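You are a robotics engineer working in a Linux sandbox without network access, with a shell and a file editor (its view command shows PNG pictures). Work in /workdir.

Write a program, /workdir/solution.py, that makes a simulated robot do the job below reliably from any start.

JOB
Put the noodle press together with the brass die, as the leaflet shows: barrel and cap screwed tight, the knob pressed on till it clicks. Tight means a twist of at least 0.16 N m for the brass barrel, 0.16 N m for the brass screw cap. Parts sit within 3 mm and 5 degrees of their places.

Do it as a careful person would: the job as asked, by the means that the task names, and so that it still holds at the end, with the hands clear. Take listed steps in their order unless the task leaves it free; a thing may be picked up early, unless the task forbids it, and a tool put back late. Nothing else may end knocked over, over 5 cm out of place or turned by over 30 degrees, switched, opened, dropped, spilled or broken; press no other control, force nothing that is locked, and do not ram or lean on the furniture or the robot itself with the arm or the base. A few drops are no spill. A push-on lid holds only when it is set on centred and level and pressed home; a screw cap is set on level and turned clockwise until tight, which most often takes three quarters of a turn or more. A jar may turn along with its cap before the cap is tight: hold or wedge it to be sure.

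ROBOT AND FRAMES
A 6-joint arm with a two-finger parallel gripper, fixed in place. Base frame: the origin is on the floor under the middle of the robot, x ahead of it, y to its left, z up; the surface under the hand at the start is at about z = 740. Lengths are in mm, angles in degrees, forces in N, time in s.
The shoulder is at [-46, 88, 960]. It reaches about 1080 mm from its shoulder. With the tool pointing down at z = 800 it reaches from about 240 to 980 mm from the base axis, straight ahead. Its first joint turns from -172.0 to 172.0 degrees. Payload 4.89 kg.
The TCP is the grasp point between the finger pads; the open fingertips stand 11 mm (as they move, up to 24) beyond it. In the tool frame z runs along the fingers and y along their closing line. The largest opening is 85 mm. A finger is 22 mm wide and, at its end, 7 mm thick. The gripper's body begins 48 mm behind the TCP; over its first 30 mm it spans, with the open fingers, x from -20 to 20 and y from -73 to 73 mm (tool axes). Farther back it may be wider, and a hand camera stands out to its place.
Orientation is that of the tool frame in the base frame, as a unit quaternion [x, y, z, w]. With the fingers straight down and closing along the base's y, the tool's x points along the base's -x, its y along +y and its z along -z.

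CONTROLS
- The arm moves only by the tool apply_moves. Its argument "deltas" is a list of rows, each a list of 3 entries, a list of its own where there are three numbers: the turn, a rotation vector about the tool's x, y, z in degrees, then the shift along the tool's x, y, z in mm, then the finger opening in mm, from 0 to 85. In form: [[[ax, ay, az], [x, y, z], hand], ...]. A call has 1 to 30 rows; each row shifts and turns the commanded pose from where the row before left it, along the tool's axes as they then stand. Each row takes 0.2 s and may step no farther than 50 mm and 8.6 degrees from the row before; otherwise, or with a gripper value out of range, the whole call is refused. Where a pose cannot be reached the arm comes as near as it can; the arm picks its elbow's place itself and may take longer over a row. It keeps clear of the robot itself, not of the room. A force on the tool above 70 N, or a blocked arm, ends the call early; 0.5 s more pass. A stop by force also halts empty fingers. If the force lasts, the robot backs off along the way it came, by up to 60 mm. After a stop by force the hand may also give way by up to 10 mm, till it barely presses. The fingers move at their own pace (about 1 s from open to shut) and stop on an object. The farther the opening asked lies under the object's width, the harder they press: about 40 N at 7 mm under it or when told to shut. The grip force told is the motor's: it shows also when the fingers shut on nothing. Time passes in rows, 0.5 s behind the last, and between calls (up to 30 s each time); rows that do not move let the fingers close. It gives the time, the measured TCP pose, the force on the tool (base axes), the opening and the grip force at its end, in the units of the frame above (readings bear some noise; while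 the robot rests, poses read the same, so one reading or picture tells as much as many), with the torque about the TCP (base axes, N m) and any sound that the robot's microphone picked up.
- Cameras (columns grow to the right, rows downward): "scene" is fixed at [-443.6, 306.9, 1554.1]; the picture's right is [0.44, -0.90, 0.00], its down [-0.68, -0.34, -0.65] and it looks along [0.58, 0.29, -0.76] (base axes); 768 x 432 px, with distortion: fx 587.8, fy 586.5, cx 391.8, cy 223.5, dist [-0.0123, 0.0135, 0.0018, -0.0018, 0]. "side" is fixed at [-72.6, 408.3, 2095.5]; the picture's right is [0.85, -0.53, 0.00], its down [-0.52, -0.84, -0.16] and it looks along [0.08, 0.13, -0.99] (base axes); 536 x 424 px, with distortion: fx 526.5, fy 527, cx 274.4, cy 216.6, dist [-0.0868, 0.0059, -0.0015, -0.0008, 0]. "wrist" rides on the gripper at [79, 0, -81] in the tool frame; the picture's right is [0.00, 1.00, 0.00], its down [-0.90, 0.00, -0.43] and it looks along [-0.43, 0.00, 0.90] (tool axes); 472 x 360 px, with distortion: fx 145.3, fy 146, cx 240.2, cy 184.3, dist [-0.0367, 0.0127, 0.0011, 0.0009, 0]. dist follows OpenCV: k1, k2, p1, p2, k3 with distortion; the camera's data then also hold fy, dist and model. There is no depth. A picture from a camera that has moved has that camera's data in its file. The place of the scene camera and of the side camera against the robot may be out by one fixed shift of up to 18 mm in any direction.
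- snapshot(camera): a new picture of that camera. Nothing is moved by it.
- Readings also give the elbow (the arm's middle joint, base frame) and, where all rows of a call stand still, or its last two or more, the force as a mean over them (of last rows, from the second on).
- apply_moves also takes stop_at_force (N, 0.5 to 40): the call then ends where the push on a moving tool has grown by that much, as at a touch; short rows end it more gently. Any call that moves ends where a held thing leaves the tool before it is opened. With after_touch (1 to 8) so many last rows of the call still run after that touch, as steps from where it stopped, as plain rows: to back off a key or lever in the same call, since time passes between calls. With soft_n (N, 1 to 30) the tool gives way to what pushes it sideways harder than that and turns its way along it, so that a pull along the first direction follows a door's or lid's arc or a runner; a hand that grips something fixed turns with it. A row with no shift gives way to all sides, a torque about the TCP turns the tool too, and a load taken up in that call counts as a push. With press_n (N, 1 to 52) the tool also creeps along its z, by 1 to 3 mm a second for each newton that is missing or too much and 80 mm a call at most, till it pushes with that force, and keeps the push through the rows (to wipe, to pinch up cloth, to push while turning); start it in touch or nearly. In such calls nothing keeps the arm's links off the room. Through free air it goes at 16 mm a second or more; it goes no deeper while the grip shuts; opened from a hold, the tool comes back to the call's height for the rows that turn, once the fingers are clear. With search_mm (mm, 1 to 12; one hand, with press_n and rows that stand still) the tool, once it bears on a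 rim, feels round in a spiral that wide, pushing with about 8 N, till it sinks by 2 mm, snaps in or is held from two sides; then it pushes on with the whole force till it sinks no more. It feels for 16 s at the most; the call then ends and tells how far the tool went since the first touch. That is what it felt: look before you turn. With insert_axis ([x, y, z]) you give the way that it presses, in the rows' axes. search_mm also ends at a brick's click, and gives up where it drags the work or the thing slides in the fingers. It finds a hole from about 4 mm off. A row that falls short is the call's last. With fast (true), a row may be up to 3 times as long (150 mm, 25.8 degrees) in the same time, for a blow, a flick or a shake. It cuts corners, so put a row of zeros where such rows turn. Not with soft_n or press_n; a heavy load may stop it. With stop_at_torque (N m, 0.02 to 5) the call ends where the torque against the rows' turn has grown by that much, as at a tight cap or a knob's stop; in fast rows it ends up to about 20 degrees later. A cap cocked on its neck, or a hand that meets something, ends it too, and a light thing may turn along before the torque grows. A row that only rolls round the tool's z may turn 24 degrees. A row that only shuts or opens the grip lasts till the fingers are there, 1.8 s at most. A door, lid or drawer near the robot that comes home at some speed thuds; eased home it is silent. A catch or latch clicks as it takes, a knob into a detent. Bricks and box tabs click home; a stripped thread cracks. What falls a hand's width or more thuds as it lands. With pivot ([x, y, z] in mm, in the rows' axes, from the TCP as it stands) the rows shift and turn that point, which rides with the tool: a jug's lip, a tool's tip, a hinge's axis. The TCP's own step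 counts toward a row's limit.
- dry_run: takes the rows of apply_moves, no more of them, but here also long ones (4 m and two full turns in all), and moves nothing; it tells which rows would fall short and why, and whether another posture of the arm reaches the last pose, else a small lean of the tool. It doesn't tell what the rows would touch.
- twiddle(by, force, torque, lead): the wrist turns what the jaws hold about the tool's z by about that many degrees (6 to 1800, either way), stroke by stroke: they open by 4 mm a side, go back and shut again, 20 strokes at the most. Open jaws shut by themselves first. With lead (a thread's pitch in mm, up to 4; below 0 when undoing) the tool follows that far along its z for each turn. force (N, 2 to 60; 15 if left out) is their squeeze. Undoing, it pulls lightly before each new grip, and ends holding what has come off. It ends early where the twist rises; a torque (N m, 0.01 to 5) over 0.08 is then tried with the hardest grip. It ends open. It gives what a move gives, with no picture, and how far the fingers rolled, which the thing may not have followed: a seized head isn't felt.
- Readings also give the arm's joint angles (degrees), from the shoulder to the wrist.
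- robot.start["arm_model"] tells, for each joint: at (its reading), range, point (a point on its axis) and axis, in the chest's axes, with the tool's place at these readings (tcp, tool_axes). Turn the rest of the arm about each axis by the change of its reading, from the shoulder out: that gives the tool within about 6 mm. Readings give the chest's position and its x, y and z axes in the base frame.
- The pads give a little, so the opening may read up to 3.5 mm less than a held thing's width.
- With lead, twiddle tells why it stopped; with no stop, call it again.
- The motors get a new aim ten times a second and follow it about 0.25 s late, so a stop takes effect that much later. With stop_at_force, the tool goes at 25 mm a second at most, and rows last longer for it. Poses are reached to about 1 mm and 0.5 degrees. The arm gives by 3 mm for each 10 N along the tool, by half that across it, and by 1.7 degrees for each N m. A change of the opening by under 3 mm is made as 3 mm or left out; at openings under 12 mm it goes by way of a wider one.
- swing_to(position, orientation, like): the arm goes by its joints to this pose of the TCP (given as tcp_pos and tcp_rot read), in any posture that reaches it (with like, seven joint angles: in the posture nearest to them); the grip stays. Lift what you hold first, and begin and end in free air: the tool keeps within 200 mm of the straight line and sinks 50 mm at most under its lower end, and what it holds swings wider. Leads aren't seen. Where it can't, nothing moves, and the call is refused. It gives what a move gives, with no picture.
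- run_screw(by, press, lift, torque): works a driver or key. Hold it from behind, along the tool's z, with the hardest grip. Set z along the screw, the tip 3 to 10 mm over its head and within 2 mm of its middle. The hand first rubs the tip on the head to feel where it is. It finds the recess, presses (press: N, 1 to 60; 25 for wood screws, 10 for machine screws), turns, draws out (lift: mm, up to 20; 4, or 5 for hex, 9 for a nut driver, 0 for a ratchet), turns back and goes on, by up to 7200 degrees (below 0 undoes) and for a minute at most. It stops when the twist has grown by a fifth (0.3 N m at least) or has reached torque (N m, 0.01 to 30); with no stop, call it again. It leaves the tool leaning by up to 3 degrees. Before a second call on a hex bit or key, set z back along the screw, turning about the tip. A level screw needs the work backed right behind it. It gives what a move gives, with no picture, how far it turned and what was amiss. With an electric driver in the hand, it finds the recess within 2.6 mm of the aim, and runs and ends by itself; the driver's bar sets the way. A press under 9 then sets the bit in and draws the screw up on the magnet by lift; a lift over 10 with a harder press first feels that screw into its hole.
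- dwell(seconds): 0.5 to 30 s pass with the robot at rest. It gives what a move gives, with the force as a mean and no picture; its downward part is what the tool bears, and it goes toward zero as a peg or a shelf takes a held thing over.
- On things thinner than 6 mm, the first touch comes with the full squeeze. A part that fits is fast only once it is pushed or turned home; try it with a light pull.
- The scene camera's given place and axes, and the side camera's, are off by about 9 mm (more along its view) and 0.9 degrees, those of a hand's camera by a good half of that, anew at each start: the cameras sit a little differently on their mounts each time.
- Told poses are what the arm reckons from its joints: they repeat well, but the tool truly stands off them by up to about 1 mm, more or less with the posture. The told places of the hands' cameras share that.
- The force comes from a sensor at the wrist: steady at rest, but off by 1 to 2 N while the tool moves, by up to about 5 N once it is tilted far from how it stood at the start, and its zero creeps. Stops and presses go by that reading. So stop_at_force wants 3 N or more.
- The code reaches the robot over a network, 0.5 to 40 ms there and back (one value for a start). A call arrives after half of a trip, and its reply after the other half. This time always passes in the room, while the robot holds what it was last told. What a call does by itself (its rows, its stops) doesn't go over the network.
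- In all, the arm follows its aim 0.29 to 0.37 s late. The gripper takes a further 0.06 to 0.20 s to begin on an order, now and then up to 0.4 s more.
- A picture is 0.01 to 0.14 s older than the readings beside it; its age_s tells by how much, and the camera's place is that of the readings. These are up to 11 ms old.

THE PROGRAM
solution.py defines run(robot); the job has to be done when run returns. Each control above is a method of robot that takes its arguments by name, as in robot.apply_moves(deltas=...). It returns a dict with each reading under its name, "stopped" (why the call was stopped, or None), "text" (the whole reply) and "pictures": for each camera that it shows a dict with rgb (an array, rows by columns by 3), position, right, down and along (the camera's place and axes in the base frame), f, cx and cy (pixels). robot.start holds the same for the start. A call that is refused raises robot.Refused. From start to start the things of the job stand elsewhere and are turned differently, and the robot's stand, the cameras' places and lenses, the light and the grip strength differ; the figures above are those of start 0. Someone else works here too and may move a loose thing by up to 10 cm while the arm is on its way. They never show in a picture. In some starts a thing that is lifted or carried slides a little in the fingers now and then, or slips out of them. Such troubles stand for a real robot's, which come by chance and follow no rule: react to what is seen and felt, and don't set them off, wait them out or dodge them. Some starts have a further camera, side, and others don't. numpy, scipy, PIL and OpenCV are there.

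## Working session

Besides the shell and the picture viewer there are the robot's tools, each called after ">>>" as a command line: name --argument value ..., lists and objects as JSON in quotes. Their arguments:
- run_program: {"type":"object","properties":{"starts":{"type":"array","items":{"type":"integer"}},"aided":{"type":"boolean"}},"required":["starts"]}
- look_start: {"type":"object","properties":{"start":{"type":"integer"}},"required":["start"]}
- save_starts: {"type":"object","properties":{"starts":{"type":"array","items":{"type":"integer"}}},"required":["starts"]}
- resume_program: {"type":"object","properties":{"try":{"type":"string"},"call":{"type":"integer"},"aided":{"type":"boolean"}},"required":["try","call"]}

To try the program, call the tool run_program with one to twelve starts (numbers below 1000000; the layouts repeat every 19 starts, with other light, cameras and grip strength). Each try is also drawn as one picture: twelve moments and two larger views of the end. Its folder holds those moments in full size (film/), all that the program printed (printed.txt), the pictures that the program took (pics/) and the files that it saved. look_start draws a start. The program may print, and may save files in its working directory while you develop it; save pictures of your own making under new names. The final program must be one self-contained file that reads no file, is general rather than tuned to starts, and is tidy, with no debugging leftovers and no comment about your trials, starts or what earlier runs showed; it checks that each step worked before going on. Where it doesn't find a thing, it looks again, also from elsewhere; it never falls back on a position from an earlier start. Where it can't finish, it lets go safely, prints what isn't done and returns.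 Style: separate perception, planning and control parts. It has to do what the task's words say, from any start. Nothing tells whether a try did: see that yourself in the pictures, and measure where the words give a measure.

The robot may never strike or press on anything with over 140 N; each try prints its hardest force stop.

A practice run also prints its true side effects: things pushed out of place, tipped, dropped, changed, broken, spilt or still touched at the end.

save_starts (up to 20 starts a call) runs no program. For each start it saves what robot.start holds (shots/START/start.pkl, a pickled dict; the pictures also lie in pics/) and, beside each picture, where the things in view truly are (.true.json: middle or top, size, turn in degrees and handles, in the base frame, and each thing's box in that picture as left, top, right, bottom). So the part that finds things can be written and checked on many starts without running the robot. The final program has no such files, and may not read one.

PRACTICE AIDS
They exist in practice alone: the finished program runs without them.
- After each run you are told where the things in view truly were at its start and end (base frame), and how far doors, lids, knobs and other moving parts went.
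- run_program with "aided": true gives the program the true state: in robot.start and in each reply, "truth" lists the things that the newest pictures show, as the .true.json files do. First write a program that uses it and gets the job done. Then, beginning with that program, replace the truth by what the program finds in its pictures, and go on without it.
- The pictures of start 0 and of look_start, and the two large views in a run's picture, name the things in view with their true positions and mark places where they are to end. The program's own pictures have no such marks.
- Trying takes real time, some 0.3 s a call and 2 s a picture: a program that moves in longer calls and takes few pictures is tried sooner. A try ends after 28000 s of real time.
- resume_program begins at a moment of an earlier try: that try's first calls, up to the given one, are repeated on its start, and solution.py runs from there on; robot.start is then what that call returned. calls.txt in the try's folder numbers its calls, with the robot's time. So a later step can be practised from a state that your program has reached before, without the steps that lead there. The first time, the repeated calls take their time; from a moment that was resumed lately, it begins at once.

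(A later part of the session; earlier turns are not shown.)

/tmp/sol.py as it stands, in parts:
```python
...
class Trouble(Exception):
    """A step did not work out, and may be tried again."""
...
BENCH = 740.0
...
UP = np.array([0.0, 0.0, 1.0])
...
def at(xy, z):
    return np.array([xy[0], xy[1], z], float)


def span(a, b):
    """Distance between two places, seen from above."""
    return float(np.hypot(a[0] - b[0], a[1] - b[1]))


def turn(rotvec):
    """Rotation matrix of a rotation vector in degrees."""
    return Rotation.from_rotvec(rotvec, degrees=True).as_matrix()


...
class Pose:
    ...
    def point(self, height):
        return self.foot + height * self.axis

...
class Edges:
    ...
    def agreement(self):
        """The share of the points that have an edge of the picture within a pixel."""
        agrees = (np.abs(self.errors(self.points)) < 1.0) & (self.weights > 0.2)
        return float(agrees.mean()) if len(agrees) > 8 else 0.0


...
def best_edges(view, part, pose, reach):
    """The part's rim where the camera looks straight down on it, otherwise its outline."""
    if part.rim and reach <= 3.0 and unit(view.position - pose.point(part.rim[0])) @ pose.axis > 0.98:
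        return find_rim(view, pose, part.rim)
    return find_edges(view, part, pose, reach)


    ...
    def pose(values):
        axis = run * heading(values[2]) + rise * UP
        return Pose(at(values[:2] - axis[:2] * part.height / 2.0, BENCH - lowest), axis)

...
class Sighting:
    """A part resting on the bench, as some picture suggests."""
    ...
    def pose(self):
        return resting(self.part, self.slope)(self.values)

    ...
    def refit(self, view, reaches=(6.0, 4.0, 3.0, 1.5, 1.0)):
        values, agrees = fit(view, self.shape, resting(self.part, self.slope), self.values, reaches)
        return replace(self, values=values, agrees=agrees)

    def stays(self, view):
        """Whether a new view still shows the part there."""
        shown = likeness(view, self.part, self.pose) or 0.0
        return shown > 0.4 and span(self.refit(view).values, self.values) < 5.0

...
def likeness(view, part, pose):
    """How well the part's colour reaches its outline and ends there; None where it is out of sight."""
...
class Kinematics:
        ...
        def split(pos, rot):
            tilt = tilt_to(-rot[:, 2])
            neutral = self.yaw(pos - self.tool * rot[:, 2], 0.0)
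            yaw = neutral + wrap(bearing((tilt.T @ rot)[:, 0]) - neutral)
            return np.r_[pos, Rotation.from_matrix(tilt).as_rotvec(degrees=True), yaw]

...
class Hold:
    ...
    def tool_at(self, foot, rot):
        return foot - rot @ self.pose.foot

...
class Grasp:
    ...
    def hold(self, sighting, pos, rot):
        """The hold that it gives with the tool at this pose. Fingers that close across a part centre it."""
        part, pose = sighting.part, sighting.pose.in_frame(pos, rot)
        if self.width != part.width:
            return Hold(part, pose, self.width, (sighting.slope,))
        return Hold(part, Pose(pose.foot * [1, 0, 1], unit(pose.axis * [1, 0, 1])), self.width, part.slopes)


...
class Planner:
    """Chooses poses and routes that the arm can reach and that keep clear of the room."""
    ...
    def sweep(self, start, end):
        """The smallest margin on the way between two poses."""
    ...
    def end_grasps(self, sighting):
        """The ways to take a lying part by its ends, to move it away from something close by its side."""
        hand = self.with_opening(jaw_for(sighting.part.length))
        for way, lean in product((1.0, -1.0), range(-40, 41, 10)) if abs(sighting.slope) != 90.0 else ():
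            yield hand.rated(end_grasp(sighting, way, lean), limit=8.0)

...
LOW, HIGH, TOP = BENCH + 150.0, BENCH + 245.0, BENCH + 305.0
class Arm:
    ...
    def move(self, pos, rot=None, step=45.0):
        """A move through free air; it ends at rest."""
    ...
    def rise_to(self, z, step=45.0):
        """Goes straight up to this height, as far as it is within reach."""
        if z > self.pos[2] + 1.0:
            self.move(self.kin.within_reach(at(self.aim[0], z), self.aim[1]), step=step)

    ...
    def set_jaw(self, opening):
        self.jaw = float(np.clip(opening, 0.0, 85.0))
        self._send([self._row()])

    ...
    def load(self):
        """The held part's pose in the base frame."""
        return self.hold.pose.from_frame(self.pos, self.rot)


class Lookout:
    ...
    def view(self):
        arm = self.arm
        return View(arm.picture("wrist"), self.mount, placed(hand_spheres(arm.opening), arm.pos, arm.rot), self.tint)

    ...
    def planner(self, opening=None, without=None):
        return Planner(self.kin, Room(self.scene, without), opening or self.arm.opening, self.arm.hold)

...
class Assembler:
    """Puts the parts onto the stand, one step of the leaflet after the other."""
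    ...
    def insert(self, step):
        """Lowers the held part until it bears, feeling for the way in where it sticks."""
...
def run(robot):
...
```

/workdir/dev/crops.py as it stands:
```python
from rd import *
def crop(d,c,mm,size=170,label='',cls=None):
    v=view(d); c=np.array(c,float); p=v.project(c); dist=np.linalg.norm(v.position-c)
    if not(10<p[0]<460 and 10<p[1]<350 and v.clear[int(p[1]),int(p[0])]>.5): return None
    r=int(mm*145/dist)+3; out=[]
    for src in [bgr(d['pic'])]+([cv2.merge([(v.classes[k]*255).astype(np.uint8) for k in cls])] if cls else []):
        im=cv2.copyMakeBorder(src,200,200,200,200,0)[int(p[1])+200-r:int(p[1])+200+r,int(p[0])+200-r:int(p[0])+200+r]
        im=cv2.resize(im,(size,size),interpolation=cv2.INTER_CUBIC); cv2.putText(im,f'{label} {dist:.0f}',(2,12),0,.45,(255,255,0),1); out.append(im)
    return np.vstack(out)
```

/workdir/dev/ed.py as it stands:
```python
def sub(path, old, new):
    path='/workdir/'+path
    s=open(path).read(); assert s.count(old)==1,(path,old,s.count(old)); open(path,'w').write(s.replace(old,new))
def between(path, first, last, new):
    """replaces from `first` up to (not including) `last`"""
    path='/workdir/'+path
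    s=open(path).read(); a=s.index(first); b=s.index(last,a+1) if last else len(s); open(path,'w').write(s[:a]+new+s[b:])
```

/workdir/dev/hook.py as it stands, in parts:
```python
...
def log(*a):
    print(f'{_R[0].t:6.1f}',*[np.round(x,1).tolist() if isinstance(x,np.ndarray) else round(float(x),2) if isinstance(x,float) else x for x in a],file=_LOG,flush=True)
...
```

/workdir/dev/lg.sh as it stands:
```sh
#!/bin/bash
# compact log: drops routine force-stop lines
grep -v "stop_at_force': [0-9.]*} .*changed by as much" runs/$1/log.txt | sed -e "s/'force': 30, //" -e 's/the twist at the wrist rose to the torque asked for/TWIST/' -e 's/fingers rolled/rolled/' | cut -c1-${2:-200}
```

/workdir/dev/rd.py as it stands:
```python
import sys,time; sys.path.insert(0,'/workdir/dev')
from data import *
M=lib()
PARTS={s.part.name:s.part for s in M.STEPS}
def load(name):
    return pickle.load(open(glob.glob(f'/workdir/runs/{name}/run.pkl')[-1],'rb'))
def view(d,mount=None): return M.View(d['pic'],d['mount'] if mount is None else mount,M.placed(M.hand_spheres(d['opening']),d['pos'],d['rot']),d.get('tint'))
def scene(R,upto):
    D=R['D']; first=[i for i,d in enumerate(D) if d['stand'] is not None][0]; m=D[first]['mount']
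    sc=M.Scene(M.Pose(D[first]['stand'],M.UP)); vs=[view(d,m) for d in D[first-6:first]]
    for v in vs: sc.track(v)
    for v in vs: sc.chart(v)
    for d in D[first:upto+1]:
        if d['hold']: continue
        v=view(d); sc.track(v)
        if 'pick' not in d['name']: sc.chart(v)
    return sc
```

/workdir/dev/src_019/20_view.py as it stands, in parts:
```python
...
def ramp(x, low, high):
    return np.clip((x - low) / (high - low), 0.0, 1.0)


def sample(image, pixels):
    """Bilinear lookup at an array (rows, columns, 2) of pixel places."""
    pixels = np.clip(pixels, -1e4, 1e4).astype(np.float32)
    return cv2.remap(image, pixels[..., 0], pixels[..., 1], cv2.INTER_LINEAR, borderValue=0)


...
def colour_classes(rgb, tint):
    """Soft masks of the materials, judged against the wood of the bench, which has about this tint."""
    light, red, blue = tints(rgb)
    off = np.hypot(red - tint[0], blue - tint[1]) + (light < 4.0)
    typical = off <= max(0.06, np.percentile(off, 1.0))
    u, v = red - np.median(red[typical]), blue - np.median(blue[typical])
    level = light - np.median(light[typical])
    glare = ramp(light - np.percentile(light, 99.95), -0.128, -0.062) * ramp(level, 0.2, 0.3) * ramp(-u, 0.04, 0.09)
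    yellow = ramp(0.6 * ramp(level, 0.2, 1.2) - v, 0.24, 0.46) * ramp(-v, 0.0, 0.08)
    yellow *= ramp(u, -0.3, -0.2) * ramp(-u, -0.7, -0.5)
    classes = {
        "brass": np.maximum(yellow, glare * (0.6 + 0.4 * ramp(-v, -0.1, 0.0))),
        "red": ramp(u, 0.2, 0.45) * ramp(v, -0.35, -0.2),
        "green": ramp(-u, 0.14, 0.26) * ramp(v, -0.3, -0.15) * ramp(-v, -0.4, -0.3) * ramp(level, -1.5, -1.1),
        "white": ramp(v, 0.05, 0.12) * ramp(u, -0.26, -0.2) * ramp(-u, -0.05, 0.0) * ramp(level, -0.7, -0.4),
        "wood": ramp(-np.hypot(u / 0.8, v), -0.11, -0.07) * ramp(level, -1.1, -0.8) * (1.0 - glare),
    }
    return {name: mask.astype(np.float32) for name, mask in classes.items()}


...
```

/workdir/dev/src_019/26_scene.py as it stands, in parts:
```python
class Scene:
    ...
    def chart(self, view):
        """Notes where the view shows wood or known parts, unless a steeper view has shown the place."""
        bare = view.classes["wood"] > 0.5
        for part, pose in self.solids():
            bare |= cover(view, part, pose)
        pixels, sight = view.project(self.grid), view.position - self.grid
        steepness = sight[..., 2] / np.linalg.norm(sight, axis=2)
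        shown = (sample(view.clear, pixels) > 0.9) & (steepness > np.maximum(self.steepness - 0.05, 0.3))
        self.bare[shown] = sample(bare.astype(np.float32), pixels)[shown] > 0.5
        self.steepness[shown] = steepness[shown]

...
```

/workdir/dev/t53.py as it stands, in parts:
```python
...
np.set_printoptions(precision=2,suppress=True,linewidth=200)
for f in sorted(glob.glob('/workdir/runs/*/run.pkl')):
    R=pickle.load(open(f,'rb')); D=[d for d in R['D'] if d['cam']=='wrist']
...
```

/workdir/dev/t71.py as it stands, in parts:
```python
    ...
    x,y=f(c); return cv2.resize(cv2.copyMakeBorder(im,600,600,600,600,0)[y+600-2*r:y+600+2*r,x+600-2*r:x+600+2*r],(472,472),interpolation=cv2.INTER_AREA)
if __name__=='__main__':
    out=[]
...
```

View /workdir/v/a.png

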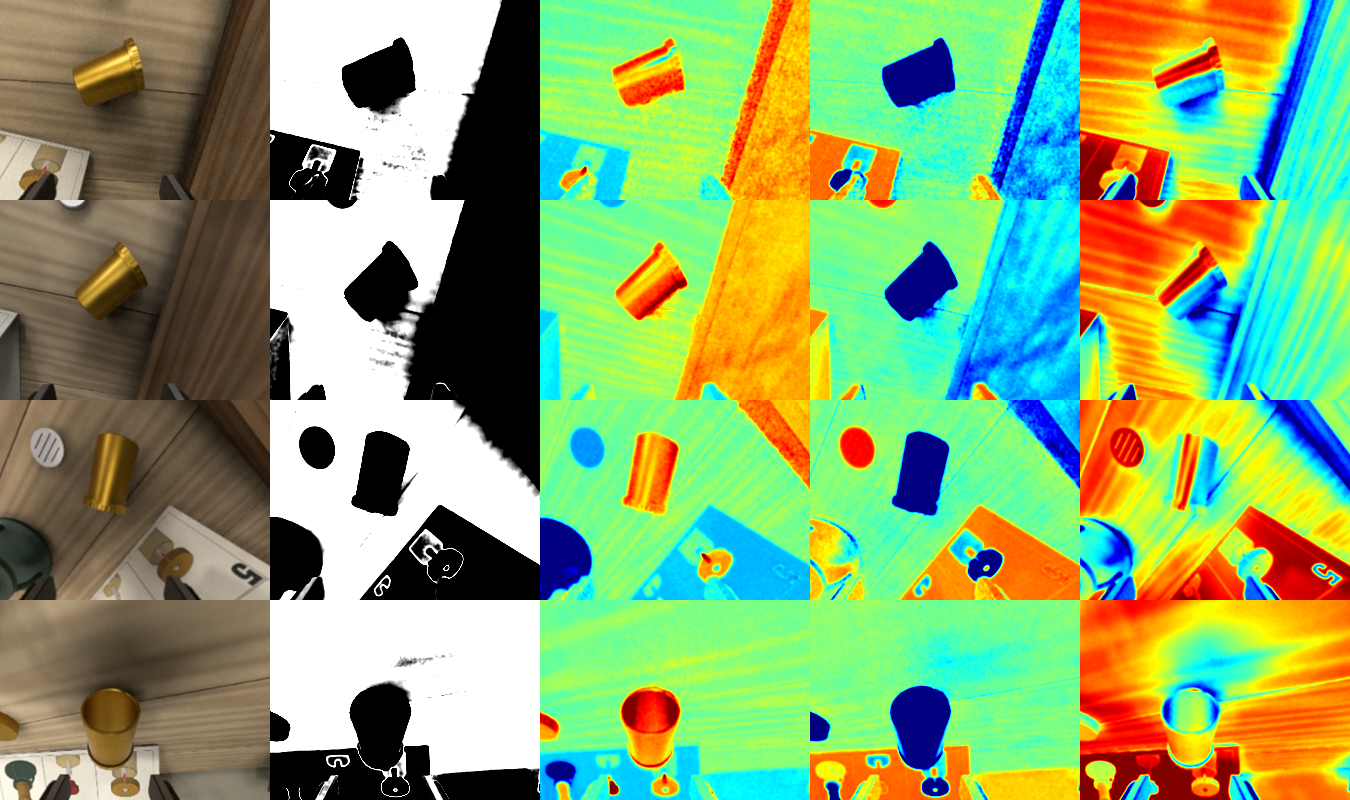

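```bash
cd /workdir && python3 - <<'EOF'
import sys; sys.path.insert(0,'dev')
from ed import *
sub('src/20_view.py','''        "wood": ramp(''','''        "shade": ramp(-np.hypot(u / 0.8, (v + 0.07) / 1.6), -0.11, -0.07) * ramp(level, -2.0, -1.7) * (level < -0.3),
        "wood": ramp(''')
sub('src/26_scene.py','''        """Notes where the view shows wood or known parts, unless a steeper view has shown the place."""
''','''        """Notes where the view shows wood or known parts, unless a steeper view has shown the place.

        Bench that was bare stays so when a shadow falls on it."""
''')
sub('src/26_scene.py','''        self.bare[shown] = sample(bare.astype(np.float32), pixels)[shown] > 0.5
''','''        shaded = self.bare & (sample(view.classes["shade"], pixels) > 0.5)
        self.bare[shown] = (shaded | (sample(bare.astype(np.float32), pixels) > 0.5))[shown]
''')
EOF
cd dev && python3 t71.py && cat > sliptest.py <<'EOF'


# every part is let fall once, from about its carrying height, on the way to the stand; lying parts are first taken end-on
_once=set()
def first(*k):
    if k in _once: return False
    _once.add(k); return True
_bring=Assembler.bring
def bring(self,step):
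    arm,lo=self.arm,self.lookout
    if first('drop',step.part.name):
        rng=np.random.default_rng(int(abs(arm.pos[0]*arm.pos[1])*1000))
        z=max(arm.hold.tool_at((BENCH+step.clear+14)*UP,arm.rot)[2],LOW)
        arm.rise_to(z)
        way=at(self.scene.stand.foot-arm.pos,0); way*=rng.uniform(0,1)*max(0,1-130/np.linalg.norm(way))
        rot=arm.aim[1]@turn([0,rng.uniform(-12,12),0])
        if lo.planner().sweep(arm.aim,(arm.aim[0]+way,rot))>0: arm.move(arm.aim[0]+way,rot)
        arm.set_jaw(arm.hold.width+6); log('SABOTAGE drop',step.part.name,arm.pos); arm.set_jaw(0)
        raise Trouble('test slip')
    _bring(self,step)
Assembler.bring=bring
_gr2=Planner.grasp
def grasp(s,sighting,*a):
    if abs(sighting.slope)!=90 and first('end',sighting.part.name):
        g=max(s.end_grasps(sighting),key=lambda g:g.margin-.1*abs(abs(g.lean)-10))
        if g.margin>0: log('FORCED END',sighting.part.name,sighting.slope,g.lean); return g
    return _gr2(s,sighting,*a)
Planner.grasp=grasp
_print=print
def print(*a,**k):
    if k or not str(a[0]).startswith('Trying'): _print(*a,**k)
EOF
cd .. && dev/build.sh dev/sliptest.py
```

```text
1784 solution.py
```

>>> run_program --starts '[65,66,67,68,69,70,71,72,73,74,75,76]' --aided true

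```text
start 65: the program ran to its end; ended at 595 s after 265 calls; force stops 0; side effects: none; picture: runs/020_start65/film.png
truly, at the start (base frame, mm): press stand middle [46.0, 749.0, 781.0], turned -9.0 degrees; brass noodle die middle [-3.0, 606.0, 745.0], turned 103.0 degrees; plunger middle [301.0, 858.0, 794.0], turned -91.0 degrees; brass barrel middle [-155.0, 788.0, 768.0], turned -36.0 degrees; brass screw cap middle [76.0, 515.0, 747.0], turned 161.0 degrees; red knob middle [116.0, 614.0, 755.0], turned -43.0 degrees; long green strip middle [418.0, 690.0, 764.0], turned 90.0 degrees
truly, at the end (base frame, mm): press stand middle [46.0, 748.0, 781.0], turned -13.0 degrees; brass noodle die middle [46.0, 748.0, 823.0], turned 94.0 degrees; plunger middle [287.0, 669.0, 754.0], turned 144.0 degrees; brass barrel middle [46.0, 748.0, 856.0], turned -47.0 degrees; brass screw cap middle [76.0, 515.0, 747.0], turned 161.0 degrees; red knob middle [116.0, 614.0, 755.0], turned -43.0 degrees; long green strip middle [418.0, 690.0, 764.0], turned 90.0 degrees; long green strip middle [454.0, 690.0, 764.0], turned 90.0 degrees; long green strip middle [490.0, 690.0, 764.0], turned 90.0 degrees
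Stopped: the plunger could not be fitted. Not fitted: plunger, cap, knob.

start 66: the program ran to its end; ended at 1083 s after 472 calls; force stops 0; side effects: press die was dropped, not set down; press plunger was dropped, not set down; press cap was dropped, not set down; picture: runs/020_start66/film.png
truly, at the start (base frame, mm): press stand middle [453.0, 532.0, 781.0], turned 48.0 degrees; brass noodle die middle [408.0, 233.0, 745.0], turned -152.0 degrees; plunger middle [419.0, 361.0, 794.0], turned 165.0 degrees; brass barrel middle [354.0, 705.0, 768.0], turned -30.0 degrees; brass screw cap middle [354.0, 450.0, 747.0], turned -2.0 degrees; red knob middle [514.0, 370.0, 755.0], turned -153.0 degrees; long green strip middle [677.0, 228.0, 764.0], turned 45.0 degrees; long green strip middle [703.0, 202.0, 764.0], turned 45.0 degrees; long green strip middle [728.0, 177.0, 764.0], turned 45.0 degrees; noodle press leaflet middle [655.0, 692.0, 873.0], turned -41.0 degrees
truly, at the end (base frame, mm): press stand middle [453.0, 532.0, 781.0], turned 43.0 degrees; brass noodle die middle [453.0, 532.0, 823.0], turned -143.0 degrees; plunger middle [454.0, 532.0, 882.0], turned 108.0 degrees; brass barrel middle [453.0, 532.0, 856.0], turned 132.0 degrees; brass screw cap middle [453.0, 532.0, 892.0], turned 5.0 degrees; red knob middle [454.0, 532.0, 939.0], turned -59.0 degrees; noodle press leaflet middle [655.0, 692.0, 873.0], turned -41.0 degrees; steel ribbon die middle [300.0, 612.0, 745.0], turned -45.0 degrees
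The noodle press is put together.

start 67: the program ran to its end; ended at 673 s after 302 calls; force stops 0; side effects: press plunger was dropped, not set down; press die was dropped, not set down; picture: runs/020_start67/film.png
truly, at the start (base frame, mm): press stand middle [81.0, 739.0, 781.0], turned -75.0 degrees; brass noodle die middle [-68.0, 585.0, 745.0], turned 146.0 degrees; plunger middle [44.0, 601.0, 794.0], turned -94.0 degrees; brass barrel middle [-84.0, 786.0, 768.0], turned 57.0 degrees; brass screw cap middle [249.0, 720.0, 747.0], turned 62.0 degrees; red knob middle [169.0, 610.0, 755.0], turned -17.0 degrees; steel ribbon die middle [-170.0, 695.0, 745.0], turned 0.0 degrees; long green strip middle [368.0, 690.0, 764.0], turned 90.0 degrees
truly, at the end (base frame, mm): press stand middle [139.0, 701.0, 781.0], turned -78.0 degrees; brass noodle die middle [138.0, 701.0, 823.0], turned 97.0 degrees; plunger middle [10.0, 466.0, 754.0], turned -73.0 degrees; brass barrel middle [139.0, 701.0, 856.0], turned -97.0 degrees; brass screw cap middle [249.0, 720.0, 747.0], turned 62.0 degrees; red knob middle [169.0, 610.0, 755.0], turned -17.0 degrees; steel ribbon die middle [-170.0, 695.0, 745.0], turned 0.0 degrees
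Stopped: the plunger could not be fitted. Not fitted: plunger, cap, knob.

start 68: the program ran to its end; ended at 962 s after 403 calls; force stops 0; side effects: press plunger was dropped, not set down; press cap was dropped, not set down; press die was dropped, not set down; picture: runs/020_start68/film.png
truly, at the start (base frame, mm): press stand middle [110.0, 839.0, 781.0], turned -27.0 degrees; brass noodle die middle [-2.0, 695.0, 745.0], turned -88.0 degrees; plunger middle [319.0, 824.0, 794.0], turned -110.0 degrees; brass barrel middle [-44.0, 875.0, 768.0], turned -75.0 degrees; brass screw cap middle [99.0, 601.0, 747.0], turned -47.0 degrees; red knob middle [266.0, 675.0, 755.0], turned -103.0 degrees
truly, at the end (base frame, mm): press stand middle [111.0, 839.0, 781.0], turned -31.0 degrees; brass noodle die middle [111.0, 838.0, 823.0], turned 120.0 degrees; plunger middle [111.0, 839.0, 882.0], turned 110.0 degrees; brass barrel middle [111.0, 839.0, 856.0], turned 36.0 degrees; brass screw cap middle [111.0, 839.0, 892.0], turned -103.0 degrees; red knob middle [111.0, 839.0, 939.0], turned 25.0 degrees; noodle press leaflet middle [130.0, 1101.0, 873.0], turned 0.0 degrees; steel ribbon die middle [-120.0, 795.0, 745.0], turned 0.0 degrees; long green strip middle [418.0, 789.0, 764.0], turned 90.0 degrees
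The noodle press is put together.

start 69: the program ran to its end; ended at 958 s after 402 calls; force stops 0; side effects: press cap was dropped, not set down; press plunger was dropped, not set down; picture: runs/020_start69/film.png
truly, at the start (base frame, mm): press stand middle [491.0, 449.0, 781.0], turned -45.0 degrees; brass noodle die middle [437.0, 612.0, 745.0], turned -142.0 degrees; plunger middle [602.0, 343.0, 794.0], turned -111.0 degrees; brass barrel middle [400.0, 321.0, 768.0], turned -64.0 degrees; brass screw cap middle [342.0, 476.0, 747.0], turned 38.0 degrees; red knob middle [644.0, 283.0, 755.0], turned -108.0 degrees; steel ribbon die middle [336.0, 576.0, 745.0], turned -45.0 degrees
truly, at the end (base frame, mm): 
The noodle press is put together.

start 70: the program ran to its end; ended at 816 s after 339 calls; force stops 0; side effects: press cap was dropped, not set down; press die was dropped, not set down; press plunger was dropped, not set down; picture: runs/020_start70/film.png
truly, at the start (base frame, mm): press stand middle [-2.0, 738.0, 781.0], turned -68.0 degrees; brass noodle die middle [-177.0, 827.0, 745.0], turned 68.0 degrees; plunger middle [174.0, 661.0, 794.0], turned 119.0 degrees; brass barrel middle [-10.0, 560.0, 768.0], turned 149.0 degrees; brass screw cap middle [172.0, 833.0, 747.0], turned -9.0 degrees; red knob middle [-154.0, 568.0, 755.0], turned -28.0 degrees; long green strip middle [318.0, 690.0, 764.0], turned 90.0 degrees
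truly, at the end (base frame, mm): press stand middle [-3.0, 737.0, 781.0], turned -73.0 degrees; brass noodle die middle [-2.0, 737.0, 823.0], turned 104.0 degrees; plunger middle [-3.0, 738.0, 882.0], turned 150.0 degrees; brass barrel middle [-3.0, 737.0, 856.0], turned -5.0 degrees; brass screw cap middle [-3.0, 737.0, 892.0], turned 1.0 degrees; red knob middle [-3.0, 738.0, 939.0], turned -45.0 degrees; noodle press leaflet middle [-7.0, 1010.0, 873.0], turned -6.0 degrees; steel ribbon die middle [-220.0, 695.0, 745.0], turned 0.0 degrees; long green strip middle [318.0, 690.0, 764.0], turned 90.0 degrees
The noodle press is put together.

start 71: the program ran to its end; ended at 1022 s after 419 calls; force stops 0; side effects: press plunger was dropped, not set down; press cap was dropped, not set down; picture: runs/020_start71/film.png
truly, at the start (base frame, mm): press stand middle [437.0, 480.0, 781.0], turned -30.0 degrees; brass noodle die middle [233.0, 554.0, 745.0], turned 116.0 degrees; plunger middle [399.0, 282.0, 794.0], turned -97.0 degrees; brass barrel middle [381.0, 649.0, 768.0], turned -101.0 degrees; brass screw cap middle [549.0, 353.0, 747.0], turned 49.0 degrees; red knob middle [280.0, 417.0, 755.0], turned 11.0 degrees; steel ribbon die middle [301.0, 612.0, 745.0], turned -45.0 degrees; dough trough middle [251.0, 902.0, 775.0], turned -43.0 degrees
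truly, at the end (base frame, mm): press stand middle [437.0, 479.0, 781.0], turned -34.0 degrees; brass noodle die middle [437.0, 478.0, 823.0], turned 110.0 degrees; plunger middle [437.0, 479.0, 882.0], turned -150.0 degrees; brass barrel middle [437.0, 479.0, 856.0], turned -14.0 degrees; brass screw cap middle [437.0, 479.0, 892.0], turned 64.0 degrees; red knob middle [437.0, 479.0, 939.0], turned 83.0 degrees; steel ribbon die middle [301.0, 612.0, 745.0], turned -45.0 degrees; noodle press leaflet middle [725.0, 618.0, 873.0], turned -53.0 degrees
The noodle press is put together.

start 72: the program ran to its end; ended at 923 s after 375 calls; force stops 0; side effects: press plunger was dropped, not set down; press cap was dropped, not set down; picture: runs/020_start72/film.png
truly, at the start (base frame, mm): press stand middle [-18.0, 691.0, 781.0], turned 160.0 degrees; brass noodle die middle [-149.0, 714.0, 745.0], turned 170.0 degrees; plunger middle [133.0, 769.0, 794.0], turned 142.0 degrees; brass barrel middle [195.0, 640.0, 768.0], turned -78.0 degrees; brass screw cap middle [241.0, 753.0, 747.0], turned 85.0 degrees; red knob middle [272.0, 600.0, 755.0], turned 177.0 degrees; long green strip middle [368.0, 640.0, 764.0], turned 90.0 degrees; long green strip middle [404.0, 640.0, 764.0], turned 90.0 degrees; long green strip middle [440.0, 640.0, 764.0], turned 90.0 degrees
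truly, at the end (base frame, mm): press stand middle [-18.0, 690.0, 781.0], turned 155.0 degrees; brass noodle die middle [-18.0, 690.0, 823.0], turned 144.0 degrees; plunger middle [-18.0, 691.0, 882.0], turned -99.0 degrees; brass barrel middle [-18.0, 690.0, 856.0], turned 151.0 degrees; brass screw cap middle [-18.0, 690.0, 892.0], turned 99.0 degrees; red knob middle [-18.0, 691.0, 939.0], turned -86.0 degrees; noodle press leaflet middle [81.0, 937.0, 873.0], turned 7.0 degrees; steel ribbon die middle [-170.0, 645.0, 745.0], turned 0.0 degrees
The noodle press is put together.

start 73: the program ran to its end; ended at 285 s after 128 calls; force stops 0; side effects: press die on the floor; press die was dropped, not set down; picture: runs/020_start73/film.png
truly, at the start (base frame, mm): press stand middle [98.0, 664.0, 781.0], turned -158.0 degrees; brass noodle die middle [-129.0, 861.0, 745.0], turned -164.0 degrees; plunger middle [275.0, 762.0, 794.0], turned -54.0 degrees; brass barrel middle [58.0, 822.0, 768.0], turned -93.0 degrees; brass screw cap middle [165.0, 800.0, 747.0], turned 88.0 degrees; red knob middle [328.0, 690.0, 755.0], turned 158.0 degrees; steel ribbon die middle [-120.0, 695.0, 745.0], turned 0.0 degrees
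truly, at the end (base frame, mm): press stand middle [98.0, 664.0, 781.0], turned -158.0 degrees; brass noodle die middle [-1243.0, -1982.0, 22.0], turned -96.0 degrees; plunger middle [275.0, 762.0, 794.0], turned -54.0 degrees; brass barrel middle [114.0, 815.0, 768.0], turned -8.0 degrees; brass screw cap middle [165.0, 800.0, 747.0], turned 88.0 degrees; red knob middle [328.0, 690.0, 755.0], turned 158.0 degrees; noodle press leaflet middle [183.0, 991.0, 873.0], turned -8.0 degrees; steel ribbon die middle [-120.0, 695.0, 745.0], turned 0.0 degrees; long green strip middle [418.0, 690.0, 764.0], turned 90.0 degrees
Stopped: the brass die was not found. Not fitted: brass die, barrel, plunger, cap, knob.

start 74: the program ran to its end; ended at 863 s after 401 calls; force stops 0; side effects: press plunger on the floor; press plunger was dropped, not set down; press die was dropped, not set down; picture: runs/020_start74/film.png
truly, at the start (base frame, mm): press stand middle [194.0, 678.0, 781.0], turned 96.0 degrees; brass noodle die middle [-15.0, 719.0, 745.0], turned 95.0 degrees; plunger middle [38.0, 455.0, 794.0], turned 123.0 degrees; brass barrel middle [-148.0, 757.0, 768.0], turned 87.0 degrees; brass screw cap middle [127.0, 469.0, 747.0], turned 150.0 degrees; red knob middle [361.0, 644.0, 755.0], turned 95.0 degrees; long green strip middle [454.0, 640.0, 764.0], turned 90.0 degrees; long green strip middle [418.0, 640.0, 764.0], turned 90.0 degrees; long green strip middle [490.0, 640.0, 764.0], turned 90.0 degrees
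truly, at the end (base frame, mm): press stand middle [193.0, 678.0, 781.0], turned 93.0 degrees; brass noodle die middle [193.0, 678.0, 823.0], turned 77.0 degrees; plunger middle [79.0, 498.0, 14.0], turned 38.0 degrees; brass barrel middle [193.0, 678.0, 856.0], turned -57.0 degrees; brass screw cap middle [127.0, 469.0, 747.0], turned 150.0 degrees; red knob middle [361.0, 644.0, 755.0], turned 95.0 degrees; noodle press leaflet middle [124.0, 927.0, 873.0], turned -10.0 degrees; long green strip middle [418.0, 640.0, 764.0], turned 90.0 degrees; long green strip middle [454.0, 640.0, 764.0], turned 90.0 degrees; long green strip middle [490.0, 640.0, 764.0], turned 90.0 degrees
Stopped: the plunger was not found. Not fitted: plunger, cap, knob.

start 75: the program ran to its end; ended at 890 s after 376 calls; force stops 0; side effects: press cap was dropped, not set down; press plunger was dropped, not set down; press die was dropped, not set down; picture: runs/020_start75/film.png
truly, at the start (base frame, mm): press stand middle [617.0, 130.0, 781.0], turned -74.0 degrees; brass noodle die middle [563.0, 293.0, 745.0], turned -173.0 degrees; plunger middle [727.0, -23.0, 794.0], turned -33.0 degrees; brass barrel middle [772.0, 228.0, 768.0], turned 131.0 degrees; brass screw cap middle [759.0, 96.0, 747.0], turned -44.0 degrees; red knob middle [587.0, -11.0, 755.0], turned -130.0 degrees; long green strip middle [690.0, -218.0, 764.0], turned 0.0 degrees; long green strip middle [690.0, -254.0, 764.0], turned 0.0 degrees; long green strip middle [690.0, -290.0, 764.0], turned 0.0 degrees
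truly, at the end (base frame, mm): press stand middle [617.0, 130.0, 781.0], turned -80.0 degrees; brass noodle die middle [617.0, 130.0, 823.0], turned 171.0 degrees; plunger middle [618.0, 130.0, 882.0], turned 15.0 degrees; brass barrel middle [617.0, 130.0, 856.0], turned -41.0 degrees; brass screw cap middle [617.0, 130.0, 892.0], turned -69.0 degrees; red knob middle [618.0, 130.0, 939.0], turned 5.0 degrees; steel ribbon die middle [695.0, 320.0, 745.0], turned -90.0 degrees; noodle press leaflet middle [964.0, 117.0, 873.0], turned -87.0 degrees
The noodle press is put together.

start 76: the program ran to its end; ended at 899 s after 375 calls; force stops 0; side effects: press die was dropped, not set down; press cap was dropped, not set down; press plunger was dropped, not set down; picture: runs/020_start76/film.png
truly, at the start (base frame, mm): press stand middle [8.0, 659.0, 781.0], turned 98.0 degrees; brass noodle die middle [-111.0, 538.0, 745.0], turned 77.0 degrees; plunger middle [154.0, 582.0, 794.0], turned 55.0 degrees; brass barrel middle [-186.0, 743.0, 768.0], turned -98.0 degrees; brass screw cap middle [18.0, 487.0, 747.0], turned 57.0 degrees; red knob middle [282.0, 558.0, 755.0], turned -11.0 degrees; long green strip middle [440.0, 640.0, 764.0], turned 90.0 degrees; long green strip middle [404.0, 640.0, 764.0], turned 90.0 degrees; long green strip middle [368.0, 640.0, 764.0], turned 90.0 degrees; slotted pan middle [600.0, 640.0, 754.0], turned 0.0 degrees
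truly, at the end (base frame, mm): press stand middle [8.0, 657.0, 781.0], turned 95.0 degrees; brass noodle die middle [8.0, 657.0, 823.0], turned 36.0 degrees; plunger middle [8.0, 658.0, 882.0], turned 114.0 degrees; brass barrel middle [8.0, 657.0, 856.0], turned -78.0 degrees; brass screw cap middle [8.0, 657.0, 892.0], turned 58.0 degrees; red knob middle [8.0, 658.0, 939.0], turned 112.0 degrees; noodle press leaflet middle [112.0, 891.0, 873.0], turned -2.0 degrees; steel ribbon die middle [-170.0, 645.0, 745.0], turned 0.0 degrees
The noodle press is put together.
```

```bash
cd /workdir; dev/lg.sh 020_start65 170 | sed -n '/SABOTAGE drop plunger/,$p'; echo; dev/lg.sh 020_start67 170 | sed -n '/SABOTAGE drop plunger/,$p'
```

```text
 401.0 SABOTAGE drop plunger [256.8, 821.4, 1010.8]
 412.2 search #171 p41 plunger 180.0
 419.2 locate #174 p42 plunger -9.4 [351.1, 832.0, 6.8] 0.83 ([351.0, 833.0, 754.0], 99, -83.0)
 419.2 FORCED END plunger -9.4 10
 431.4 pick #181 p44 14.8 [0.9, -6.7, 32.9] pitch 108.29 spin 144.6
 449.4 set_down #185 p44 [324.1, 806.9, 821.1] -9.4 [286.1, 789.2, -155.2]
 454.2 locate #188 p45 plunger -9.4 [287.6, 789.4, -155.2] 0.82 ([288.0, 790.0, 754.0], 99, 116.0)
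 460.6 assemble/pick #191 p46 TROUBLE Trouble the plunger is not where it was seen
 467.3 locate #195 p47 plunger -9.4 [287.9, 789.5, 204.8] 0.82 ([288.0, 790.0, 754.0], 99, 116.0)
 473.6 assemble/pick #198 p48 TROUBLE Trouble the plunger is not where it was seen
 480.3 locate #202 p49 plunger -9.4 [287.9, 789.2, 204.7] 0.82 ([288.0, 790.0, 754.0], 99, 116.0)
 486.8 assemble/pick #205 p50 TROUBLE Trouble the plunger is not where it was seen
 493.5 locate #209 p51 plunger -9.4 [287.6, 789.3, 204.9] 0.81 ([288.0, 790.0, 754.0], 99, 116.0)
 493.5    grasp margin -2.92 lean 0 roll 12 
 506.3 pick #216 p53 12.1 [-58.8, 0.0, 11.1] pitch 99.18 spin 45.6
 524.4 set_down #222 p53 [282.8, 665.1, 821.2] -9.4 [286.1, 669.2, -129.6]
 528.1 locate #225 p54 plunger -9.4 [287.4, 668.1, -130.1] 0.81 ([287.0, 669.0, 754.0], 99, 144.0)
 533.4 assemble/pick #228 p55 TROUBLE Trouble the plunger is not where it was seen
 539.5 locate #232 p56 plunger -9.4 [287.4, 668.1, 230.0] 0.8 ([287.0, 669.0, 754.0], 99, 144.0)
 544.9 assemble/pick #235 p57 TROUBLE Trouble the plunger is not where it was seen
 551.0 locate #239 p58 plunger -9.4 [287.4, 668.0, 230.0] 0.82 ([287.0, 669.0, 754.0], 99, 144.0)
 556.4 assemble/pick #242 p59 TROUBLE Trouble the plunger is not where it was seen
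 562.5 locate #246 p60 plunger -9.4 [287.4, 668.0, 229.9] 0.82 ([287.0, 669.0, 754.0], 99, 144.0)
 567.9 assemble/pick #249 p61 TROUBLE Trouble the plunger is not where it was seen
 574.0 locate #253 p62 plunger -9.4 [287.3, 668.3, 230.0] 0.8 ([287.0, 669.0, 754.0], 99, 144.0)
 579.4 assemble/pick #256 p63 TROUBLE Trouble the plunger is not where it was seen
 585.5 locate #260 p64 plunger -9.4 [287.1, 668.0, 230.0] 0.81 ([287.0, 669.0, 754.0], 99, 144.0)
 590.9 assemble/pick #263 p65 TROUBLE Trouble the plunger is not where it was seen
 590.9 assemble #263 p65 TROUBLE DeadEnd the plunger could not be fitted
 594.9 cpu 78.23

 432.3 SABOTAGE drop plunger [46.2, 602.9, 1010.3]
 458.6 search #199 p55 plunger 180.0
 465.9 locate #202 p56 plunger -9.4 [1.8, 435.8, 254.6] 0.83 ([1.0, 436.0, 754.0], 99, 20.0)
 465.9 FORCED END plunger -9.4 -10
 479.0 pick #209 p58 14.7 [0.0, -6.4, 32.9] pitch 137.05 spin -91.3
 486.9    # 210 apply_moves {} [61.5, 460.8, 820.8] F [-0.6, -0.9, 0.0] Tz -0.01 o 0.0 stopped in row 16: the held thing left the tool; the command []
 486.9 assemble/set_down #210 p58 TROUBLE Trouble the plunger slipped out of the fingers
 493.5 search #215 p59 plunger 180.0
 498.9 locate #218 p60 plunger -9.4 [10.5, 465.9, 190.8] 0.85 ([10.0, 466.0, 754.0], 99, -73.0)
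 506.6 assemble/pick #221 p61 TROUBLE Trouble the plunger is not where it was seen
 508.1    look_pose [792.1, 868.6, 12.5] 903.2 [650.4, 639.1, 1003.2] margin 21.83
 524.1 locate #228 p63 plunger -9.4 [10.1, 466.0, 190.9] 0.83 ([10.0, 466.0, 754.0], 99, -73.0)
 531.5 assemble/pick #231 p64 TROUBLE Trouble the plunger is not where it was seen
 533.0    look_pose [792.1, 868.6, 12.5] 903.2 [650.4, 639.1, 1003.2] margin 22.0
 580.5 search #254 p73 plunger 180.0
 590.3 locate #259 p75 plunger 90.0 [-169.2, 696.2, 0.0] 0.65 ([10.0, 466.0, 754.0], 99, -73.0)
 594.6 assemble/pick #262 p76 TROUBLE Trouble the plunger is not where it was seen
 600.3 locate #266 p77 plunger -9.4 [10.4, 465.9, 190.9] 0.82 ([10.0, 466.0, 754.0], 99, -73.0)
 607.5 assemble/pick #269 p78 TROUBLE Trouble the plunger is not where it was seen
 619.1 locate #276 p80 plunger -9.4 [10.7, 466.0, 190.8] 0.84 ([10.0, 466.0, 754.0], 99, -73.0)
 626.4 assemble/pick #279 p81 TROUBLE Trouble the plunger is not where it was seen
 633.8 locate #283 p82 plunger -9.4 [10.7, 465.9, 191.0] 0.82 ([10.0, 466.0, 754.0], 99, -73.0)
 640.8 assemble/pick #286 p83 TROUBLE Trouble the plunger is not where it was seen
 648.2 locate #290 p84 plunger -9.4 [10.5, 466.2, 190.8] 0.79 ([10.0, 466.0, 754.0], 99, -73.0)
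 655.1 assemble/pick #293 p85 TROUBLE Trouble the plunger is not where it was seen
 662.5 locate #297 p86 plunger -9.4 [10.5, 466.2, 191.0] 0.8 ([10.0, 466.0, 754.0], 99, -73.0)
 669.4 assemble/pick #300 p87 TROUBLE Trouble the plunger is not where it was seen
 669.4 assemble #300 p87 TROUBLE DeadEnd the plunger could not be fitted
 673.5 cpu 97.9
```

```bash
cd /workdir && for s in 66 68 69 70 71 72 75 76; do echo "== $s"; dev/lg.sh 020_start$s | grep -E "TROUBLE|margin|search|FORCED|grip_again|Trace" | grep -v "test slip\|search #.* 180.0" | sed -e 's/assemble\///; s/TROUBLE Trouble//' | cut -c1-110; done
```

```text
== 66
 125.9 FORCED END barrel -3.3 10
 248.0 set_down #126 p31  the barrel slipped out of the fingers
 454.5 FORCED END plunger -9.4 -10
 540.9 bring #232 p53  the plunger slipped out of the fingers
 568.1 set_down #248 p57  the plunger slipped out of the fingers
 665.3 bring #298 p69  the plunger slid in the fingers
 972.8 FORCED END knob -5.7 -10
== 68
  92.7 bring #49 p16  the brass die slipped out of the fingers
 117.5 bring #65 p20  the brass die slipped out of the fingers
 175.0 FORCED END barrel -3.3 -10
 447.2    grasp margin -5.71 lean 20 roll -12 
 463.6 pick #201 p48  the fingers met something beside the plunger
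 471.4    grasp margin -8.5 lean 30 roll 0.0 END
 599.9    # 253 apply_moves {'press_n': 12.0, 'search_mm': 4.0} [110.4, 838.7, 934.2] F [-1.2, 0.7, 7.3] Tz -0
 859.5 FORCED END knob -5.7 -10
== 69
 152.9 FORCED END barrel -3.3 -10
 165.6 pick #89 p29  the barrel slipped out of the fingers
 280.8 bring #148 p44  the barrel slid in the fingers
 478.3 FORCED END plunger -9.4 -10
 844.4 FORCED END knob -5.7 -10
== 70
 119.3 FORCED END barrel -3.3 -10
 449.1 FORCED END plunger -9.4 -10
== 71
 119.8    # 54 apply_moves {'press_n': 8.0, 'search_mm': 4.0} [436.8, 477.5, 845.3] F [-6.5, 12.0, 5.8] Tz -0.
 143.9 FORCED END barrel -3.3 -10
 361.6 bring #166 p42  the barrel slid in the fingers
 548.4 FORCED END plunger -9.4 -10
 908.1 FORCED END knob -5.7 -10
== 72
 126.8 FORCED END barrel -3.3 -10
 470.4 FORCED END plunger -9.4 0
 811.8 FORCED END knob -5.7 10
== 75
 115.2 FORCED END barrel -3.3 -10
 421.3 FORCED END plunger -9.4 -10
 784.0 FORCED END knob -5.7 -10
== 76
  85.4 pick #43 p15  the brass die is not where it was seen
  98.1 pick #50 p17  the brass die is not where it was seen
 158.5 FORCED END barrel -3.3 10
 431.0 FORCED END plunger -9.4 -10
 789.7 FORCED END knob -5.7 -10
```

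```bash
cd /workdir/dev && cat > stays.py <<'EOF'
from crops import *
import re
N={'brass die':'brass noodle die','barrel':'brass barrel','plunger':'plunger','cap':'brass screw cap','knob':'red knob'}
def cases(pat='0(1[5-9]|2.)'):
    out=[]
    for f in sorted(glob.glob('/workdir/runs/*/run.pkl')):
        name=f.split('/')[-2]
        if not re.match(pat,name): continue
        R=load(name); D=R['D']
        for m in re.finditer(r'locate #\d+ p(\d+) (.*?) (-?[\d.]+) \[(.*?)\]',open(f.replace('run.pkl','log.txt')).read()):
            p=int(m[1])
            if p+1>=len(D) or 'pick' not in D[p+1]['name']: continue
            s=M.Sighting(PARTS[m[2]],float(m[3]),np.array(eval(m[4])))
            a,b=(np.array(D[k]['truth'][N[m[2]]]['centre']) for k in (p,p+1))
            out.append((name,p+1,s,D[p+1],M.span(a,b),M.span(s.values,b)))
    return out
if __name__=='__main__':
    C=cases(); pickle.dump([(n,p,(s.part.name,s.slope,s.values),d,mv,er) for n,p,s,d,mv,er in C],open('/tmp/stays.pkl','wb')); print(len(C))
    ims=[]
    for name,p,s,d,moved,err in C:
        v=view(d); l=M.likeness(v,s.part,s.pose); r=s.refit(v); sh=M.span(r.values,s.values)
        if moved>2 or (l or 0)<.5 or sh>3.5:
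            print(name,p,s.part.name,s.slope,'moved',round(moved),'err',round(err),'like',l and round(l,2),'shift',round(sh,1),'agree',round(r.agrees,2),'here',round(M.best_edges(v,s.shape,s.pose,1.5).agreement(),2))
            c=crop(d,s.pose.point(s.part.height/2),70,170,f'{name[-2:]} {p}')
            if c is not None and moved<=2: ims.append(c)
    while len(ims)%8: ims.append(ims[0]*0)
    cv2.imwrite('/workdir/v/a.png',np.vstack([np.hstack(ims[k:k+8]) for k in range(0,len(ims),8)]))
EOF
python3 stays.py
```

```text
478
015_start46 28 knob -90.0 moved 0 err 0 like 0.42 shift 1.8 agree 0.31 here 0.34
015_start46 58 plunger 90.0 moved 0 err 285 like 0.5 shift 0.8 agree 0.49 here 0.47
016_start39 15 cap 90.0 moved 0 err 2 like 0.3 shift 1.9 agree 0.8 here 0.33
016_start42 22 brass die 90.0 moved 0 err 1 like 0.0 shift 3.3 agree 0.29 here 0.12
016_start43 25 brass die 0.0 moved 0 err 346 like 0.65 shift 3.6 agree 0.72 here 0.25
017_start50 41 knob -5.7 moved 0 err 1 like 0.48 shift 2.8 agree 0.95 here 0.35
017_start51 27 knob 90.0 moved 55 err 56 like 0.0 shift 1.2 agree 0.16 here 0.15
017_start52 68 knob 90.0 moved 0 err 0 like 0.42 shift 0.9 agree 0.93 here 0.76
018_start39 51 plunger 90.0 moved 0 err 196 like 0.26 shift 3.6 agree 0.63 here 0.51
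018_start49 32 plunger -9.4 moved 0 err 1 like 0.75 shift 4.1 agree 0.68 here 0.51
018_start49 35 plunger -9.4 moved 0 err 0 like 0.74 shift 4.9 agree 0.66 here 0.55
019_start39 74 knob -90.0 moved 0 err 0 like 0.44 shift 3.1 agree 0.87 here 0.34
019_start51 35 plunger -9.4 moved 0 err 1 like 0.82 shift 4.0 agree 0.85 here 0.71
019_start51 38 plunger -9.4 moved 0 err 1 like 0.69 shift 3.7 agree 0.59 here 0.56
019_start51 56 knob 90.0 moved 94 err 94 like 0.0 shift 0.8 agree 0.08 here 0.11
019_start54 19 barrel -3.3 moved 0 err 1 like 0.39 shift 2.5 agree 0.77 here 0.61
019_start54 21 barrel -3.3 moved 0 err 1 like 0.41 shift 1.5 agree 0.89 here 0.7
019_start54 34 plunger -9.4 moved 0 err 0 like 0.74 shift 4.5 agree 0.65 here 0.3
019_start54 36 plunger -9.4 moved 0 err 2 like 0.78 shift 3.6 agree 0.57 here 0.45
019_start54 39 plunger -9.4 moved 0 err 1 like 0.68 shift 4.0 agree 0.57 here 0.28
019_start54 42 plunger -9.4 moved 0 err 1 like 0.67 shift 4.0 agree 0.58 here 0.35
019_start54 45 plunger -9.4 moved 0 err 1 like 0.8 shift 4.0 agree 0.85 here 0.61
019_start54 47 plunger -9.4 moved 0 err 1 like 0.67 shift 3.7 agree 0.63 here 0.39
019_start54 53 plunger -9.4 moved 0 err 1 like 0.78 shift 3.6 agree 0.9 here 0.67
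019_start57 35 cap 90.0 moved 75 err 76 like 0.0 shift 3.2 agree 0.11 here 0.08
020_start65 16 brass die 90.0 moved 77 err 76 like 0.0 shift 0.6 agree 0.03 here 0.01
020_start65 46 plunger -9.4 moved 0 err 1 like 0.56 shift 6.3 agree 0.61 here 0.49
020_start65 48 plunger -9.4 moved 0 err 1 like 0.57 shift 5.7 agree 0.62 here 0.51
020_start65 50 plunger -9.4 moved 0 err 1 like 0.58 shift 5.5 agree 0.62 here 0.58
020_start65 52 plunger -9.4 moved 0 err 1 like 0.71 shift 4.3 agree 0.74 here 0.59
020_start65 55 plunger -9.4 moved 0 err 1 like 0.63 shift 5.3 agree 0.55 here 0.55
020_start65 57 plunger -9.4 moved 0 err 1 like 0.63 shift 5.8 agree 0.55 here 0.54
020_start65 59 plunger -9.4 moved 0 err 1 like 0.64 shift 5.3 agree 0.53 here 0.54
020_start65 61 plunger -9.4 moved 0 err 1 like 0.63 shift 5.1 agree 0.56 here 0.58
020_start65 63 plunger -9.4 moved 0 err 1 like 0.62 shift 5.3 agree 0.55 here 0.5
020_start65 65 plunger -9.4 moved 0 err 1 like 0.64 shift 5.1 agree 0.56 here 0.55
020_start66 89 knob -90.0 moved 0 err 1 like 0.7 shift 3.7 agree 0.67 here 0.23
020_start66 95 knob -5.7 moved 0 err 0 like 0.65 shift 4.4 agree 0.77 here 0.38
020_start67 61 plunger -9.4 moved 0 err 1 like 0.63 shift 8.3 agree 0.56 here 0.45
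020_start67 64 plunger -9.4 moved 0 err 0 like 0.63 shift 9.2 agree 0.56 here 0.45
020_start67 76 plunger 90.0 moved 0 err 292 like 0.26 shift 1.2 agree 0.54 here 0.54
020_start67 78 plunger -9.4 moved 0 err 0 like 0.63 shift 8.1 agree 0.58 here 0.47
020_start67 81 plunger -9.4 moved 0 err 1 like 0.62 shift 9.2 agree 0.52 here 0.41
020_start67 83 plunger -9.4 moved 0 err 1 like 0.63 shift 8.9 agree 0.58 here 0.46
020_start67 85 plunger -9.4 moved 0 err 1 like 0.63 shift 8.1 agree 0.55 here 0.4
020_start67 87 plunger -9.4 moved 0 err 1 like 0.63 shift 8.6 agree 0.59 here 0.47
020_start68 53 plunger -9.4 moved 0 err 53 like 0.49 shift 2.6 agree 0.62 here 0.32
020_start72 74 knob -5.7 moved 0 err 1 like 0.7 shift 4.0 agree 0.8 here 0.5
020_start74 54 plunger 90.0 moved 0 err 247 like 0.28 shift 3.1 agree 0.51 here 0.42
020_start74 57 plunger 90.0 moved 0 err 247 like 0.28 shift 3.1 agree 0.47 here 0.41
020_start74 74 plunger 90.0 moved 0 err 248 like 0.26 shift 3.0 agree 0.44 here 0.58
020_start74 77 plunger 90.0 moved 0 err 247 like 0.28 shift 3.0 agree 0.51 here 0.43
020_start74 94 plunger 90.0 moved 0 err 247 like 0.28 shift 2.9 agree 0.49 here 0.48
020_start75 23 barrel -3.3 moved 0 err 1 like 0.46 shift 1.4 agree 0.6 here 0.62
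020_start75 31 barrel -3.3 moved 0 err 1 like 0.49 shift 1.7 agree 0.75 here 0.61
020_start76 15 brass die 90.0 moved 72 err 72 like 0.0 shift 0.6 agree 0.07 here 0.07
020_start76 17 brass die 90.0 moved 0 err 326 like 0.0 shift 0.2 agree 0.51 here 0.52
```

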